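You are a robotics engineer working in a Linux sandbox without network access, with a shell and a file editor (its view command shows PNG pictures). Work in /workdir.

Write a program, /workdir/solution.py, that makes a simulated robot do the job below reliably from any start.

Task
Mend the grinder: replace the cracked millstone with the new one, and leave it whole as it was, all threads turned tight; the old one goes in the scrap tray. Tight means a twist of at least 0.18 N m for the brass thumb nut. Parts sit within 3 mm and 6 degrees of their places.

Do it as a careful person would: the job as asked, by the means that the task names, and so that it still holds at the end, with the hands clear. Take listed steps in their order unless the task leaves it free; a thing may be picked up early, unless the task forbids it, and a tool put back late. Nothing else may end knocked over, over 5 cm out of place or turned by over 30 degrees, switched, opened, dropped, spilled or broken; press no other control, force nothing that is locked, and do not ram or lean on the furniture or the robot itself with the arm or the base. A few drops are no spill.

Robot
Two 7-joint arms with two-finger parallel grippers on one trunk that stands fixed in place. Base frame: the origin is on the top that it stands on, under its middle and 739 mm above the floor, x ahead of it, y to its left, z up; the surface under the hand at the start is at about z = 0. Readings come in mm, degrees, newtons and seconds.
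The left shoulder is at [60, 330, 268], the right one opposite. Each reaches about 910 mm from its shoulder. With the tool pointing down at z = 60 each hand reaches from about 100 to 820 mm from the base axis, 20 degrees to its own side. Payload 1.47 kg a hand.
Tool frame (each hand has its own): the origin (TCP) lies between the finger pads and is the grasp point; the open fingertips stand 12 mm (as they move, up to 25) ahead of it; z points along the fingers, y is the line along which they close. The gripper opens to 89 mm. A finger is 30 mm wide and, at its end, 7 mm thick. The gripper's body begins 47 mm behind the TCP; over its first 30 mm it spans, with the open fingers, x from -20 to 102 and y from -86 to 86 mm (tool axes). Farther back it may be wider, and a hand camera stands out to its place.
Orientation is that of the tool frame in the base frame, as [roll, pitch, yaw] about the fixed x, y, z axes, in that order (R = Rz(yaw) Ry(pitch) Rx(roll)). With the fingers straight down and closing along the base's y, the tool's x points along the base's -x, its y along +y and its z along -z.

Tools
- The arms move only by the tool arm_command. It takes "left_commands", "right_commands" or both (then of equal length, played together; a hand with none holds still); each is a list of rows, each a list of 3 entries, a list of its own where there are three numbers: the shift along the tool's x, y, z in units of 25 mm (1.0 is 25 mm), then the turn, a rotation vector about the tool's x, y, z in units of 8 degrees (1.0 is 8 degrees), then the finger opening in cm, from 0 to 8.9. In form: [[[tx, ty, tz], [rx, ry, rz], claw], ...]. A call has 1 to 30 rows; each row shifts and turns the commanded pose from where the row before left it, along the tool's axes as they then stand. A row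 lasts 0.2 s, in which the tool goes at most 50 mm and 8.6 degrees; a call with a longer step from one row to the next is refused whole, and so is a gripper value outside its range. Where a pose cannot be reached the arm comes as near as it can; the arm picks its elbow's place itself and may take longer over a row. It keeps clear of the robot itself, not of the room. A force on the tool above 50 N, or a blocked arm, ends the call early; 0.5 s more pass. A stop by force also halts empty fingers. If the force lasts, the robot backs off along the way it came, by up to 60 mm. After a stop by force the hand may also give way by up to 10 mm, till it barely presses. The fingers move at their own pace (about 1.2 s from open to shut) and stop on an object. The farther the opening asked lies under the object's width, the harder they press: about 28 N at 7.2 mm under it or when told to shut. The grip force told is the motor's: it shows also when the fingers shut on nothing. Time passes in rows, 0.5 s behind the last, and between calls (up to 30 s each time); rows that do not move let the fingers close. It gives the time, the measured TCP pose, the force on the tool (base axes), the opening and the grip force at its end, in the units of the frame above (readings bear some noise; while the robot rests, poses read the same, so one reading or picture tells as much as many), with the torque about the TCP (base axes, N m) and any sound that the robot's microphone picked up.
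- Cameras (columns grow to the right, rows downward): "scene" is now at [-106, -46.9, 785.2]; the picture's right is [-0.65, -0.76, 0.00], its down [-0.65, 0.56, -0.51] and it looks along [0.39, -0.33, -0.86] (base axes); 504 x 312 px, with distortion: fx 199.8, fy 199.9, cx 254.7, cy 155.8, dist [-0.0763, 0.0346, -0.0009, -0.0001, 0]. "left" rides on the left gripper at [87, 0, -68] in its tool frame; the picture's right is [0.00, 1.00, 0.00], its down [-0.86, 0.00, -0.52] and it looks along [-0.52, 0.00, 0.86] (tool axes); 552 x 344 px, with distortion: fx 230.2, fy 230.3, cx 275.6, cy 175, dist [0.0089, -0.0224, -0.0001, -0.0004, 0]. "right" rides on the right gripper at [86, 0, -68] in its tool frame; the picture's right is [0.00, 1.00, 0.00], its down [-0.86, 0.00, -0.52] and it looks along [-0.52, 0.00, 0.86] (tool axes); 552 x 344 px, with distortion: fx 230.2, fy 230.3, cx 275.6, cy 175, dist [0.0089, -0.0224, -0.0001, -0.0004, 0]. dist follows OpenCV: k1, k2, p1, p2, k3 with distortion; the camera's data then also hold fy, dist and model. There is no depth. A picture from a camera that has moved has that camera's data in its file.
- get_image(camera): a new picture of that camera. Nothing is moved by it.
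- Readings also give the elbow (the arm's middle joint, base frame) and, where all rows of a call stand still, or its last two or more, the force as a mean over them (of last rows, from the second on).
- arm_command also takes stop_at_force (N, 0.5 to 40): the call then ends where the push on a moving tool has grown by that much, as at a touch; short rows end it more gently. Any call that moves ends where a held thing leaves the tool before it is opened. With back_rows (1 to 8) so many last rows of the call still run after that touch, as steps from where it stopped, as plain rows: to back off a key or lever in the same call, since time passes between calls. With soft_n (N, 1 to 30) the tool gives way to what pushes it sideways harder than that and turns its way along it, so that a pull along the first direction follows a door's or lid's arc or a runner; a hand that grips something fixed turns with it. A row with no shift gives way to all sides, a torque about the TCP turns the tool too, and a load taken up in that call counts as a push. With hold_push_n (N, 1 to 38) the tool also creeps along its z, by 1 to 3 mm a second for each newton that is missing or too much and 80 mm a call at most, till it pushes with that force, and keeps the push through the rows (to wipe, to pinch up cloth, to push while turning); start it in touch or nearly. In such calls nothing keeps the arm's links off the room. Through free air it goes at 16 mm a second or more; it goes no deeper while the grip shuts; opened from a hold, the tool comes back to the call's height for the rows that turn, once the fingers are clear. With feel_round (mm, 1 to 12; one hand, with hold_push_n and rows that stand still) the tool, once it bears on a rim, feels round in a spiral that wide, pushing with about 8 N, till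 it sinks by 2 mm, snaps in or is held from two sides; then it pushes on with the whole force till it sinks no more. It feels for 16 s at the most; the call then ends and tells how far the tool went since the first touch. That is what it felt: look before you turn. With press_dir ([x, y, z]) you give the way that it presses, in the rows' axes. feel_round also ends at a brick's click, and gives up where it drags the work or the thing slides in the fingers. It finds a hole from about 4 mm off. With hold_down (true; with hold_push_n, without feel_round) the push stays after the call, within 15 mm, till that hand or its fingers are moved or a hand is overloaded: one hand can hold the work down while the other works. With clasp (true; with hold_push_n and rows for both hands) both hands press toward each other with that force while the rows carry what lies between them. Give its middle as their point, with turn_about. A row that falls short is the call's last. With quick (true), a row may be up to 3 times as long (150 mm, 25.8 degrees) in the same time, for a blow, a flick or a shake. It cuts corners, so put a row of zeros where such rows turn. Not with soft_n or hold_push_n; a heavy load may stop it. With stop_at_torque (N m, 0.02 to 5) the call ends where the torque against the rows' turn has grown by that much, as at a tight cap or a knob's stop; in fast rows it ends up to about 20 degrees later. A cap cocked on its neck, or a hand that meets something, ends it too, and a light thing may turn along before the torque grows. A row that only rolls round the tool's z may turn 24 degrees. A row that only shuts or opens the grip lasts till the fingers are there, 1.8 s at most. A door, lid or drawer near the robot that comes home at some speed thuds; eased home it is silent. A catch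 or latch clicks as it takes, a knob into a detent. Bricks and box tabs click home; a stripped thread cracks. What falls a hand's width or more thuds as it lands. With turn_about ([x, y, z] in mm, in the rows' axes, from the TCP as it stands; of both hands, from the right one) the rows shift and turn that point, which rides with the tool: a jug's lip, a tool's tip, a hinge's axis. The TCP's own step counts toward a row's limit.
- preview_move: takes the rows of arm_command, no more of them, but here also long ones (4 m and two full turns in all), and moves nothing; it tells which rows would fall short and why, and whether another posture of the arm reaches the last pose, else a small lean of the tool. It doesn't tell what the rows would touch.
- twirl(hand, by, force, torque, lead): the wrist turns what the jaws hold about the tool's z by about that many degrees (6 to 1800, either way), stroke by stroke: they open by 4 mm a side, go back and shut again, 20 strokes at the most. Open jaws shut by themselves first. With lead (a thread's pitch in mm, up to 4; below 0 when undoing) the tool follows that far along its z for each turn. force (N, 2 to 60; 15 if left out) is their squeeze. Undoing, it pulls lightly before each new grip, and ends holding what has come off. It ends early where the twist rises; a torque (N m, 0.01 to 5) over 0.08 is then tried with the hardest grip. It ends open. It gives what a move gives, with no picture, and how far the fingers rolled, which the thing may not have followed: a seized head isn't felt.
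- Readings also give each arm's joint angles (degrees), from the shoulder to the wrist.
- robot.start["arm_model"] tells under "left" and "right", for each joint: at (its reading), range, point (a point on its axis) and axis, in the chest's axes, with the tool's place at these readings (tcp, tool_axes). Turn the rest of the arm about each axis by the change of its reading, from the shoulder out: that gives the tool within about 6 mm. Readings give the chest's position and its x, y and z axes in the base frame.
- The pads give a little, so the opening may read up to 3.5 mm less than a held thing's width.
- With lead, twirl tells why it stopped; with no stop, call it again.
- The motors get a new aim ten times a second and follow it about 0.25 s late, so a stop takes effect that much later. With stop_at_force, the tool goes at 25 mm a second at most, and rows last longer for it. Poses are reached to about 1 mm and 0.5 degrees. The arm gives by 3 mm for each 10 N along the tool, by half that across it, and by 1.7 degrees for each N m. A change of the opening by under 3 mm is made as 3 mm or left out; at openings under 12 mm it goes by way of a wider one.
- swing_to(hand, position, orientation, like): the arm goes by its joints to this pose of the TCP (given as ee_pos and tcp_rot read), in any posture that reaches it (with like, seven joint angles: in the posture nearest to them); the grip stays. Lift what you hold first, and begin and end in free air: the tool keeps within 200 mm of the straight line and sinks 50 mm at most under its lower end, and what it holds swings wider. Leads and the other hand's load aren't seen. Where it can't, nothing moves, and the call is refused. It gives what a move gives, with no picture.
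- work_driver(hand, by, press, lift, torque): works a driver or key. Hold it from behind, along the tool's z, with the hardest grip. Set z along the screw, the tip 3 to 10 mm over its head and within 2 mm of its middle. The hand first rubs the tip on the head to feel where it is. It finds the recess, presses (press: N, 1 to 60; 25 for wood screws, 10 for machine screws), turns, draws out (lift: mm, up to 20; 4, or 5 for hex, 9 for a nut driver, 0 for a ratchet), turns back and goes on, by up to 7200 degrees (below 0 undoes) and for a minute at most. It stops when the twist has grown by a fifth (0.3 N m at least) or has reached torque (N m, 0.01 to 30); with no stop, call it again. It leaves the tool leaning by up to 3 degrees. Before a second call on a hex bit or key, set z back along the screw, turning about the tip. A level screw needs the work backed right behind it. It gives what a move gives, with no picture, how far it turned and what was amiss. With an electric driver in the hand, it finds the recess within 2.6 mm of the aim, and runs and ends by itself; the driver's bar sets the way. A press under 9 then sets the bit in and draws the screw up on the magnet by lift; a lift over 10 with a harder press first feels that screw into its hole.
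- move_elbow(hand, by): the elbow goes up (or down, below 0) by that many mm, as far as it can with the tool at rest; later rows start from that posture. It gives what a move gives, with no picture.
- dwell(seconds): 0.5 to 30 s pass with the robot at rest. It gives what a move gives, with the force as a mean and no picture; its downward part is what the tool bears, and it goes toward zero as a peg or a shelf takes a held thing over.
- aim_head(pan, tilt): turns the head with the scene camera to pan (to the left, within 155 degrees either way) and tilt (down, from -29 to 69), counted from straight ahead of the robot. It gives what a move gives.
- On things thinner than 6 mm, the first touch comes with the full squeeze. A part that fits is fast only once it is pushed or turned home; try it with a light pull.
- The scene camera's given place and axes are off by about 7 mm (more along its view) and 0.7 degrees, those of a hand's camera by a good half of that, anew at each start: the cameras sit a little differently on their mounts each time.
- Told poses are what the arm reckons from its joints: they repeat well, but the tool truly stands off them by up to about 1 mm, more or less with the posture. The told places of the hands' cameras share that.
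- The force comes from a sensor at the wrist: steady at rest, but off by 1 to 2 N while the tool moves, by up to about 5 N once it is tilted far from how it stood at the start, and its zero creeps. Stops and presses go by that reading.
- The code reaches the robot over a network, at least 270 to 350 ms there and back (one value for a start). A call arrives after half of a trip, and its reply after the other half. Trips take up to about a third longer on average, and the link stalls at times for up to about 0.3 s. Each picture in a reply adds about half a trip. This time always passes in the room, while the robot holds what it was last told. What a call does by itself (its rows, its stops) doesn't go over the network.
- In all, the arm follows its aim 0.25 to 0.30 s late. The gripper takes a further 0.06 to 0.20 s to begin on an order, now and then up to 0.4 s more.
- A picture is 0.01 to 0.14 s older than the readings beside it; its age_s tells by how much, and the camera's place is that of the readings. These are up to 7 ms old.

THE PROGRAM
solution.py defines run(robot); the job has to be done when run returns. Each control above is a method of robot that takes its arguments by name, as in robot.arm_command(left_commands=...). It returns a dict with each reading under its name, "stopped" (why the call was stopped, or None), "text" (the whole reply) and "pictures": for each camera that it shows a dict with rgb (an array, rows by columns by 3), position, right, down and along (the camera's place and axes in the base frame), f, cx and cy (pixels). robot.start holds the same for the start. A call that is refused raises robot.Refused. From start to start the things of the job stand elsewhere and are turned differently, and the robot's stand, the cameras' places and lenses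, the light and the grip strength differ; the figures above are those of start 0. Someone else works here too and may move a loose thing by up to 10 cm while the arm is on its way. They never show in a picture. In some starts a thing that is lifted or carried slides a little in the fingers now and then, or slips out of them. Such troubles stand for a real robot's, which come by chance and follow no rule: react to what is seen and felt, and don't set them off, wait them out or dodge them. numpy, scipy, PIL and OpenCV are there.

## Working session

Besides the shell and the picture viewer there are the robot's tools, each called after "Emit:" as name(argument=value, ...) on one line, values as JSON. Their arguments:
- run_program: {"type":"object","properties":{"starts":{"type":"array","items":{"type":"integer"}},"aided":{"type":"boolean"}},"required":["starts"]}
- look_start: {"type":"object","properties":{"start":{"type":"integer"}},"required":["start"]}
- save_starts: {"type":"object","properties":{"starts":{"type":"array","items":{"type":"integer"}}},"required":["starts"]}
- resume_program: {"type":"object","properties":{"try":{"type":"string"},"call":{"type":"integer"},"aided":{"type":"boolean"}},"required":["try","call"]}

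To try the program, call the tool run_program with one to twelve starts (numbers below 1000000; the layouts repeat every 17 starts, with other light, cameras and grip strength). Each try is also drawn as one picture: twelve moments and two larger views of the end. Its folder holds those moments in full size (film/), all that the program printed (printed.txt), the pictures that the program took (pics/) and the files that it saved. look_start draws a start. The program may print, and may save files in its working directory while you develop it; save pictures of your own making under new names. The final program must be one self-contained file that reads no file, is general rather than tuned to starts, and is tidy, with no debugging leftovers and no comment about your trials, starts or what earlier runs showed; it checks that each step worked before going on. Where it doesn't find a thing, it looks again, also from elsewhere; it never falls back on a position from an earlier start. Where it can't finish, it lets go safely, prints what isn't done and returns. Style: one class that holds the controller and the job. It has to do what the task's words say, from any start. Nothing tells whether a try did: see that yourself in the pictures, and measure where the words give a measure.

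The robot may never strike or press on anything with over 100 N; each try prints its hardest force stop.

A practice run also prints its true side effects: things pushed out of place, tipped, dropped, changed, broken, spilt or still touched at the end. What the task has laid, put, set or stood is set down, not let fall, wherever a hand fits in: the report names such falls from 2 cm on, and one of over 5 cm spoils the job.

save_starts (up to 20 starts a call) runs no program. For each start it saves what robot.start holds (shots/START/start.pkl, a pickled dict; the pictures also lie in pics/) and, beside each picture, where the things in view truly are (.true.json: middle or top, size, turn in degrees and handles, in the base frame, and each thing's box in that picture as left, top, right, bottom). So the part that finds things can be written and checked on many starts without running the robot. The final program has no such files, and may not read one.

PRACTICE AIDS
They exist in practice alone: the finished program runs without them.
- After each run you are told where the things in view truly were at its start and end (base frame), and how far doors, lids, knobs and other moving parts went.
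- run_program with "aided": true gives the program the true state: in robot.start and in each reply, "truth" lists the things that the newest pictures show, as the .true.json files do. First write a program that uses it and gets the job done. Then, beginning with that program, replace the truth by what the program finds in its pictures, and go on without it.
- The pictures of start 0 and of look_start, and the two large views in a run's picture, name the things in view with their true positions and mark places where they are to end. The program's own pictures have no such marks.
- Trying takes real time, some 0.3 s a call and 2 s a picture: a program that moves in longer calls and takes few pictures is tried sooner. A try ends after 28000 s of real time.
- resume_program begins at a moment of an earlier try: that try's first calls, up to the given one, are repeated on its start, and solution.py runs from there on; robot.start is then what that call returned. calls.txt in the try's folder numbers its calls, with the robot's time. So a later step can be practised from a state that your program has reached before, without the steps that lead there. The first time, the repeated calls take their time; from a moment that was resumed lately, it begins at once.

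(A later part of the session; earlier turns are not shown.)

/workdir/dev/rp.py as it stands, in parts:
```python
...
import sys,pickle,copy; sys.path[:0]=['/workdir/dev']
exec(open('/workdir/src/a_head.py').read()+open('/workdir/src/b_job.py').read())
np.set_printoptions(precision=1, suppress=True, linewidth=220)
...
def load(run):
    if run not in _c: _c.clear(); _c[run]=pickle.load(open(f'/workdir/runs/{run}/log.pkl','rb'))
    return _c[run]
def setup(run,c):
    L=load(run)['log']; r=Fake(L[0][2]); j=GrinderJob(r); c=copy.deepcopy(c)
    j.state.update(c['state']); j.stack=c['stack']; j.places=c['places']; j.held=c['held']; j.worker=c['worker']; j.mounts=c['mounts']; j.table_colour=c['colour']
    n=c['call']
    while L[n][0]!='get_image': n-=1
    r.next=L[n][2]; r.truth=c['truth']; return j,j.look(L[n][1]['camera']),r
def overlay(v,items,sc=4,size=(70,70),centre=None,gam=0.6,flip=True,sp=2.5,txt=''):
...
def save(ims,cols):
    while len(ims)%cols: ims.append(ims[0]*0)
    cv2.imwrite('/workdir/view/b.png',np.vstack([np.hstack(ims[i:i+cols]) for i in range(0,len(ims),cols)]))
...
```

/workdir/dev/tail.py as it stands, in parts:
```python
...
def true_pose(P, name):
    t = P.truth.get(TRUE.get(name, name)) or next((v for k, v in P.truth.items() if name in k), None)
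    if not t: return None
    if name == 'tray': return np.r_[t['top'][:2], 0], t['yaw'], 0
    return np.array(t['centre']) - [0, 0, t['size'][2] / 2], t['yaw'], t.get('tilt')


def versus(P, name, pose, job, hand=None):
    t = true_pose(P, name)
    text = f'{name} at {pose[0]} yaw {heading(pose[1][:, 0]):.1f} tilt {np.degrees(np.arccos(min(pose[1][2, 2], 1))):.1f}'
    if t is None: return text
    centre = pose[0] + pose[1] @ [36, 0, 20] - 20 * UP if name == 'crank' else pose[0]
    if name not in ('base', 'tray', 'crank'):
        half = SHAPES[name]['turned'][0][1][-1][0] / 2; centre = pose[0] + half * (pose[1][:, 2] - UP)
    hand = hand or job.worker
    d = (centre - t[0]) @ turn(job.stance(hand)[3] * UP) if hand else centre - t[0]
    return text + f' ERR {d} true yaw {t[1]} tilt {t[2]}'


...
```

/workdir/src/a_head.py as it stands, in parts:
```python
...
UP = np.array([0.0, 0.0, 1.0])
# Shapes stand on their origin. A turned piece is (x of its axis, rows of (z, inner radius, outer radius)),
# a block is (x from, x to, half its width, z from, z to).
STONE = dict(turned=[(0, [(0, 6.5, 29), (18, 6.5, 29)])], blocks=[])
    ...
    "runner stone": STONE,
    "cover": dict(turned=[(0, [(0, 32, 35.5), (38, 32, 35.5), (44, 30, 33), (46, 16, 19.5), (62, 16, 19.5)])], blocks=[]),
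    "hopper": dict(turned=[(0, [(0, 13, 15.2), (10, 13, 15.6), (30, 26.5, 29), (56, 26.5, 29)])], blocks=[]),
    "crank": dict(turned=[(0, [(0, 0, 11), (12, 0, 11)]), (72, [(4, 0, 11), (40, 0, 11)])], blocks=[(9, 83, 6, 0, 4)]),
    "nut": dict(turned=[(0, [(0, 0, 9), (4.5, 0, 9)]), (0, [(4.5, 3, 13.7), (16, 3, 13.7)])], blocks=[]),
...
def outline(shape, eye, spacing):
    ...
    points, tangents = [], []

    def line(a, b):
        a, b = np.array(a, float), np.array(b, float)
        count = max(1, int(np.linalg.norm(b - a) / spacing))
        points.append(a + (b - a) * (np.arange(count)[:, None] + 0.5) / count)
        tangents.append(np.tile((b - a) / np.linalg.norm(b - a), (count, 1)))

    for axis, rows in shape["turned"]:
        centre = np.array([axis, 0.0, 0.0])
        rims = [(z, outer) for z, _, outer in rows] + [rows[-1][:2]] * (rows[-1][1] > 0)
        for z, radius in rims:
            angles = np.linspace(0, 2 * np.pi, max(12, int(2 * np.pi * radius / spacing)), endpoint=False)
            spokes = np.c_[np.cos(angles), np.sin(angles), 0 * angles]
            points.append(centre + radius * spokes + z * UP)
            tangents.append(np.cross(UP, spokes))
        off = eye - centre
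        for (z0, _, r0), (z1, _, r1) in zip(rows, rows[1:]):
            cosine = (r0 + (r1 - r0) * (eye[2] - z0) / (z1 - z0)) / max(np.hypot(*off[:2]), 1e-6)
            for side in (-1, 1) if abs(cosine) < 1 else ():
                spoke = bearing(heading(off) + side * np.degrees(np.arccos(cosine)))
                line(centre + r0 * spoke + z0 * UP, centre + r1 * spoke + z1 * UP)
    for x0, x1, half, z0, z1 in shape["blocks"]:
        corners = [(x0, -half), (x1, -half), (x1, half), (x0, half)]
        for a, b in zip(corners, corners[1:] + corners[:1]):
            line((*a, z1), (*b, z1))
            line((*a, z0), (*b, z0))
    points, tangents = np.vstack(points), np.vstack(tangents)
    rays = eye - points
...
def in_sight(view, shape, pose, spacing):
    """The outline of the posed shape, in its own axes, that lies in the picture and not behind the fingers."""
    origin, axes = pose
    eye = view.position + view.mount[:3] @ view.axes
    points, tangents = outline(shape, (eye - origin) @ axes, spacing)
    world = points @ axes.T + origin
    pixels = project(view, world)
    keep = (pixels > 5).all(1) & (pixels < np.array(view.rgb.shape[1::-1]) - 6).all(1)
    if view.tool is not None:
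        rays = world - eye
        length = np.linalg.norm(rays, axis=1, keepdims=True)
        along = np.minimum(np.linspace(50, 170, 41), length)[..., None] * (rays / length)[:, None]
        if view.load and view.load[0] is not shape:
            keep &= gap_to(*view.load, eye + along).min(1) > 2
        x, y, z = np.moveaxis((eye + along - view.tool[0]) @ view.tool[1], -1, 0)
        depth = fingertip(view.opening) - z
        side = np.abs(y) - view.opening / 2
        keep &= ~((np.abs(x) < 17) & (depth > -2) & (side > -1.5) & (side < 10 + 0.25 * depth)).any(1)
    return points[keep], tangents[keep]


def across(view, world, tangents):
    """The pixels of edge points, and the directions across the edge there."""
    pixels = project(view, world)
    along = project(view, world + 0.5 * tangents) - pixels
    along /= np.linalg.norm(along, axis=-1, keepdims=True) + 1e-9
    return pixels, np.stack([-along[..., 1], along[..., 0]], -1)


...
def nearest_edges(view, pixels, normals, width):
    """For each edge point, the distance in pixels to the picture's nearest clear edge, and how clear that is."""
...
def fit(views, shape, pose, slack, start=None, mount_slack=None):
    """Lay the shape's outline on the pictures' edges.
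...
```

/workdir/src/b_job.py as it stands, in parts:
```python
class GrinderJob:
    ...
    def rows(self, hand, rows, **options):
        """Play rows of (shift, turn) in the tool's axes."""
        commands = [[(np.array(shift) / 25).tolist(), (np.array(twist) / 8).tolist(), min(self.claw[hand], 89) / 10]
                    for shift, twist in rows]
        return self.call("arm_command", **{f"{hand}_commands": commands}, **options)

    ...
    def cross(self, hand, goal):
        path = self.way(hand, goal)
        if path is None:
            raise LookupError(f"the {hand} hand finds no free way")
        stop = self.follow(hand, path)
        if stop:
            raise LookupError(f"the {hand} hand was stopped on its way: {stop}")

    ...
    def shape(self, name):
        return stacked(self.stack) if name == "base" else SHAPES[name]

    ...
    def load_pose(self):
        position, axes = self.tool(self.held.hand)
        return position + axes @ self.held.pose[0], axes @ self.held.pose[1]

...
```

View /workdir/view/b.png

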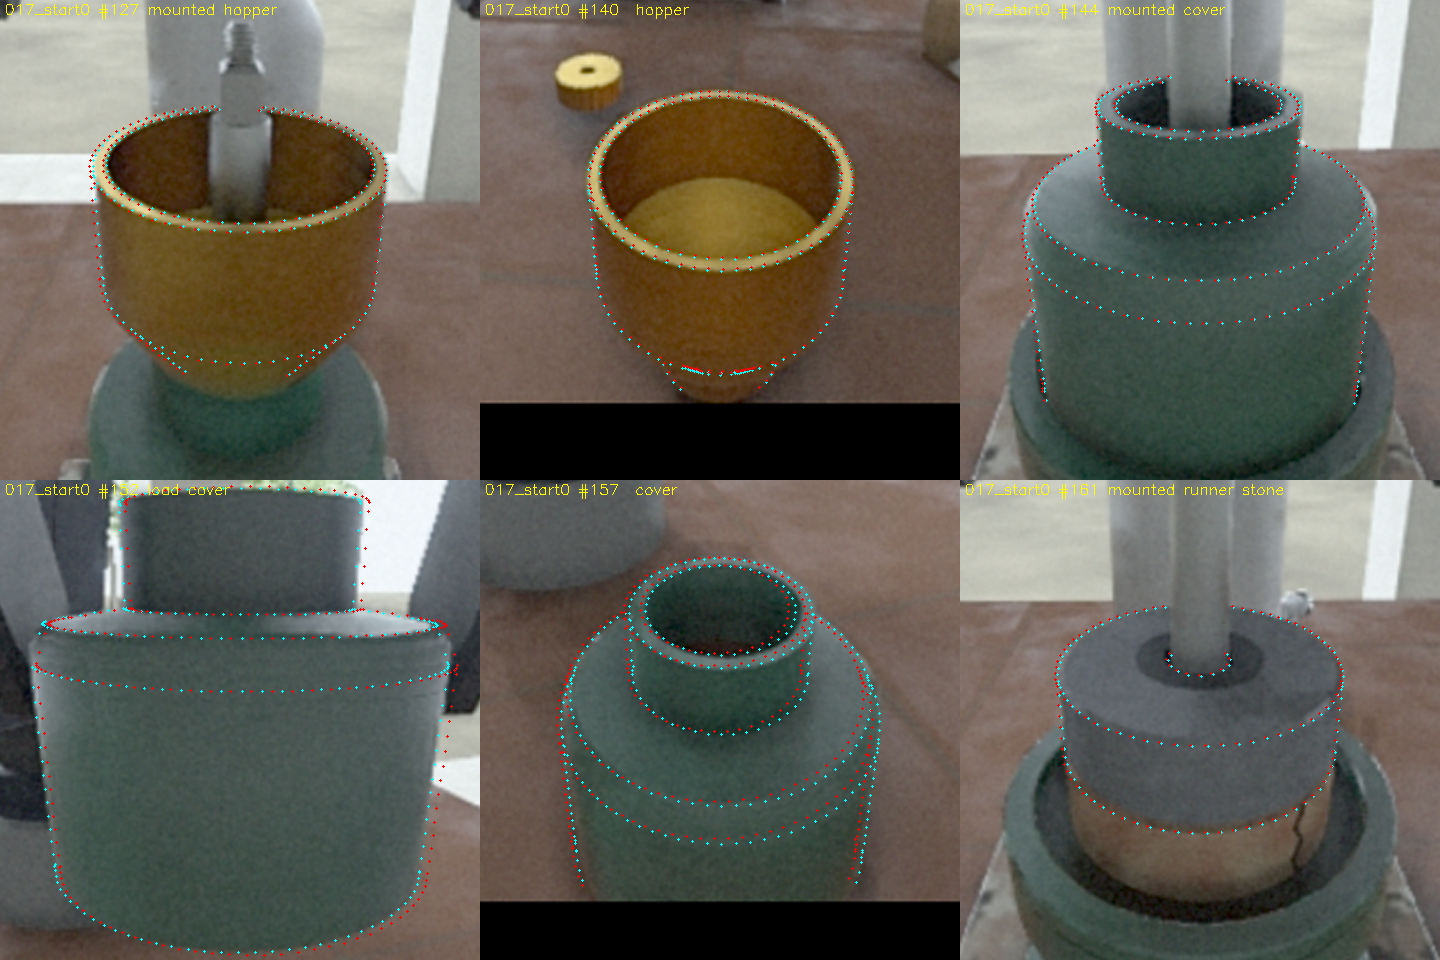

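```bash
cd /workdir; python - <<'EOF'
p='src/a_head.py'; s=open(p).read()
old=s[s.index('    for axis, rows in shape["turned"]:\n        centre'):s.index('        off = eye - centre')]
new='''    for axis, rows in shape["turned"]:
        centre = np.array([axis, 0.0, 0.0])
        faces = [(z1 - z0, r0 - r1) for (z0, _, r0), (z1, _, r1) in zip(rows, rows[1:])]
        rims = [(z, outer) for z, _, outer in rows] + [rows[-1][:2]] * (rows[-1][1] > 0)
        for k, (z, radius) in enumerate(rims):
            angles = np.linspace(0, 2 * np.pi, max(12, int(2 * np.pi * radius / spacing)), endpoint=False)
            spokes = np.c_[np.cos(angles), np.sin(angles), 0 * angles]
            if 0 < k < len(faces):
                facing = [(spokes @ (eye - centre) - radius) * out + (eye[2] - z) * up > 0 for out, up in faces[k - 1:k + 1]]
                spokes = spokes[facing[0] != facing[1]]
            points.append(centre + radius * spokes + z * UP)
            tangents.append(np.cross(UP, spokes))
'''
s=s.replace(old,new)
s=s.replace('''# a block is (x from''','''# rounded between its first and last row; a block is (x from''')
s=s.replace('''[(0, [(0, 32, 35.5), (38, 32, 35.5), (44, 30, 33), (46, 16, 19.5), (62, 16, 19.5)])]''','''[(0, [(0, 32, 35.5), (39, 32, 35.5), (43.5, 30, 33.5), (46, 0, 19.5)]),
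                          (0, [(46, 16, 19.5), (62, 16, 19.5)])]''')
s=s.replace('''[(0, [(0, 13, 15.2), (10, 13, 15.6), (30, 26.5, 29), (56, 26.5, 29)])]''','''[(0, [(0, 13, 15.2), (10, 13, 15.2), (12, 14, 18), (28, 26, 29), (56, 26.2, 29)])]''')
s=s.replace('''(72, [(4, 0, 11), (40, 0, 11)])], blocks=[(9, 83, 6, 0, 4)])''','''(72, [(4, 0, 9), (30, 0, 11), (37, 0, 10), (40, 0, 6)])],
                  blocks=[(9, 80, 6, 0, 4), (-4.3, 4.3, 4.3, 11.9, 12)])''')
s=s.replace("(side > -1.5)","(side > -0.5)")
open(p,'w').write(s)
EOF
cat > dev/opt.py <<'EOF'
"""Refine profile numbers over logged views. usage: opt.py name runs..."""
from rp import *
from scipy.optimize import minimize
name=sys.argv[1]; runs=sys.argv[2:]
MODEL={
 'hopper':([15.2,10,18,12,28,29,26.2,56],lambda p:dict(turned=[(0,[(0,13,p[0]),(p[1],13,p[0]),(max(p[3],p[1]+.3),14,p[2]),(p[4],26,p[5]),(p[7],p[6],p[5])])],blocks=[])),
 'cover':([35.5,39,43.5,33.5,46,19.5,16,62],lambda p:dict(turned=[(0,[(0,32,p[0]),(p[1],32,p[0]),(p[2],30,p[3]),(p[4],0,p[5])]),(0,[(p[4],16,p[5]),(p[7],p[6],p[5])])],blocks=[])),
 'nut':([9,4.5,13.7,3,16],lambda p:dict(turned=[(0,[(0,0,p[0]),(p[1],0,p[0])]),(0,[(p[1],3,p[2]),(p[4],p[3],p[2])])],blocks=[])),
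 'crank':([11,12,72,9,30,11,37,10,6,6,4,4.3,40],lambda p:dict(turned=[(0,[(0,0,p[0]),(p[1],0,p[0])]),(p[2],[(p[10],0,p[3]),(p[4],0,p[5]),(p[6],0,p[7]),(max(p[12],p[6]+.3),0,p[8])])],blocks=[(9,80,p[9],0,p[10]),(-p[11],p[11],p[11],p[1]-.1,p[1])])),
 'stone':([29,6.5,18,0],lambda p:dict(turned=[(0,[(p[3],6.5,p[0]),(p[2],p[1],p[0])])],blocks=[])),
}[name]
V=[]
for run in runs:
    for c in load(run)['ctx']:
        if 'result' not in c or name not in c['result'][0] or (len(sys.argv)>1 and 'ONLY' in globals()): continue
        j,v,r=setup(run,c); nm,pose=c['result']; t=true_pose(r,nm)
        if c['fn']=='locate_mounted' and name!='crank': continue
        if c['fn']=='locate_load':
            if name=='crank': continue
            pose=j.load_pose()
        v.load=None
        if name=='crank' and abs(np.degrees(np.arccos(min(1,pose[1][2,2])))-t[2])>2: continue
        V.append((v,pose,c['fn']))
print(len(V),'views')
def resid(shape,v,pose,base=None):
    pts,tg=in_sight(v,shape,pose,1.5); px,nr=across(v,pts@pose[1].T+pose[0],tg@pose[1].T); g,cl=nearest_edges(v,px,nr,1.5)
    return np.mean(cl*np.exp(-0.5*(g/0.8)**2))
p=np.array(MODEL[0],float)
for it in range(3):
    sh=MODEL[1](p); P=[fit([v],sh,pose,(.4,.4,.3,0,.3 ,.5*(name=='crank')))[0] for v,pose,_ in V]
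    for k in range(len(p)):
        ds=np.array([-1.2,-.6,-.3,0,.3,.6,1.2])*(1.5 if it==0 else .6 if it==1 else .4)
        sc=[np.mean([resid(MODEL[1](p+d*np.eye(len(p))[k]),v,q) for (v,_,_),q in zip(V,P)]) for d in ds]
        p[k]+=ds[np.argmax(sc)]
    print(np.round(p,2).tolist(),round(max(sc),3))
sh=MODEL[1](p); save([overlay(v,[(sh,q)],2.5,(96,96)) for (v,_,_),q in list(zip(V,P))[::max(1,len(V)//6)][:6]],3)
EOF
cd dev; for n in nut stone cover hopper crank; do python opt.py $n 017_start{0,1,8,12}; done
```

```text
8 views
3 views
2 views
3 views
5 views
[11.45, 11.55, 73.8, 10.8, 31.8, 11.45, 38.8, 10.45, 4.2, 6.0, 4.45, 4.3, 40.9] 0.657
[11.45, 11.55, 73.8, 10.44, 32.52, 11.45, 38.62, 10.45, 3.48, 6.18, 4.09, 4.3, 41.62] 0.71
[11.45, 11.55, 73.92, 10.44, 32.64, 11.45, 38.62, 10.33, 3.0, 6.18, 4.09, 4.3, 41.62] 0.717Traceback (most recent call last):
  File "/workdir/dev/opt.py", line 30, in <module>
    sh=MODEL[1](p); P=[fit([v],sh,pose,(.4,.4,.3,0,.3 ,.5*(name=='crank')))[0] for v,pose,_ in V]
                       ~~~^^^^^^^^^^^^^^^^^^^^^^^^^^^^^^^^^^^^^^^^^^^^^^^^^
  File "<string>", line 253, in fit
  File "<string>", line 168, in in_sight
  File "<string>", line 99, in outline
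TypeError: can't multiply sequence by non-int of type 'numpy.bool'
Traceback (most recent call last):
  File "/workdir/dev/opt.py", line 30, in <module>
    sh=MODEL[1](p); P=[fit([v],sh,pose,(.4,.4,.3,0,.3 ,.5*(name=='crank')))[0] for v,pose,_ in V]
                       ~~~^^^^^^^^^^^^^^^^^^^^^^^^^^^^^^^^^^^^^^^^^^^^^^^^^
  File "<string>", line 253, in fit
  File "<string>", line 168, in in_sight
  File "<string>", line 99, in outline
TypeError: can't multiply sequence by non-int of type 'numpy.bool'
Traceback (most recent call last):
  File "/workdir/dev/opt.py", line 30, in <module>
    sh=MODEL[1](p); P=[fit([v],sh,pose,(.4,.4,.3,0,.3 ,.5*(name=='crank')))[0] for v,pose,_ in V]
                       ~~~^^^^^^^^^^^^^^^^^^^^^^^^^^^^^^^^^^^^^^^^^^^^^^^^^
  File "<string>", line 253, in fit
  File "<string>", line 168, in in_sight
  File "<string>", line 99, in outline
TypeError: can't multiply sequence by non-int of type 'numpy.bool'
Traceback (most recent call last):
  File "/workdir/dev/opt.py", line 30, in <module>
    sh=MODEL[1](p); P=[fit([v],sh,pose,(.4,.4,.3,0,.3 ,.5*(name=='crank')))[0] for v,pose,_ in V]
                       ~~~^^^^^^^^^^^^^^^^^^^^^^^^^^^^^^^^^^^^^^^^^^^^^^^^^
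  File "<string>", line 253, in fit
  File "<string>", line 168, in in_sight
  File "<string>", line 99, in outline
TypeError: can't multiply sequence by non-int of type 'numpy.bool'
```

View /workdir/view/b.png

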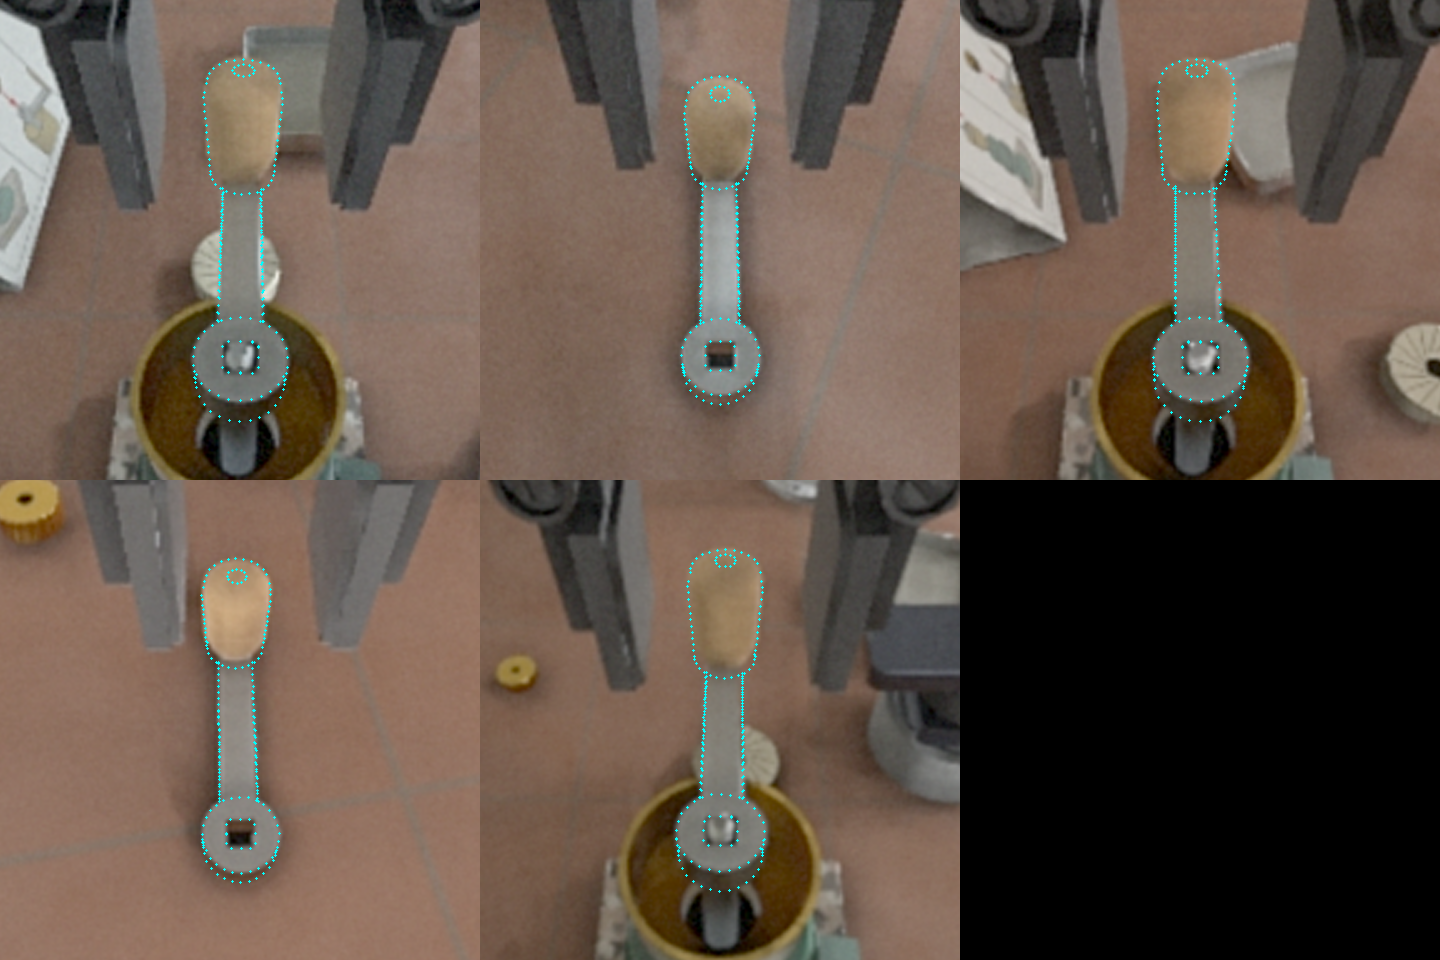

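```bash
cd /workdir; sed -i 's/\[rows\[-1\]\[:2\]\] \* (rows\[-1\]\[1\] > 0)/([rows[-1][:2]] if rows[-1][1] > 0 else [])/' src/a_head.py; sed -i 's/\[36, 0, 20\]/[37.5, 0, 20]/' dev/tail.py; cd dev; python - <<'EOF'
from rp import *
for k,t in load('017_start0')['ctx'][-1]['truth'].items(): print(k,t.get('size'))
EOF
for n in nut stone cover hopper; do python opt.py $n 017_start{0,1,8,12}; done
```

```text
new millstone [58.0, 58.0, 18.0]
grey runner stone [58.0, 58.0, 18.0]
stone cover [71.0, 71.0, 62.0]
grinder hopper [58.0, 58.0, 56.0]
grinder crank [94.0, 22.0, 40.0]
brass thumb nut [28.0, 28.0, 16.0]
scrap [124.0, 104.0]
grinder base [140.0, 140.0, 218.0]
scrap tray [130.0, 110.0, 22.0]
grinder leaflet [420.0, 193.0, 265.0]
cracked millstone [58.0, 58.0, 18.0]
8 views
[9.45, 5.4, 13.7, 3.0, 16.0] 0.667
[9.63, 5.4, 13.52, 3.18, 16.0] 0.686
[9.63, 5.16, 13.52, 3.18, 15.88] 0.707
3 views
[29.0, 6.5, 18.0, 1.8] 0.544
[29.0, 6.5, 18.0, 1.44] 0.556
[28.88, 6.5, 18.0, 1.44] 0.557
2 views
[35.5, 38.55, 43.5, 33.5, 46.0, 19.5, 16.45, 62.0] 0.696
[35.32, 38.91, 43.5, 33.5, 46.0, 19.68, 16.45, 62.0] 0.722
[34.84, 39.39, 43.62, 33.5, 46.0, 19.68, 16.69, 62.0] 0.715
3 views
[15.2, 8.2, 19.8, 12.0, 28.45, 29.0, 26.65, 56.0] 0.727
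[15.2, 7.48, 19.62, 12.0, 28.45, 29.0, 26.65, 56.0] 0.735
[14.96, 7.24, 19.62, 12.0, 28.45, 28.88, 26.77, 56.0] 0.739
```

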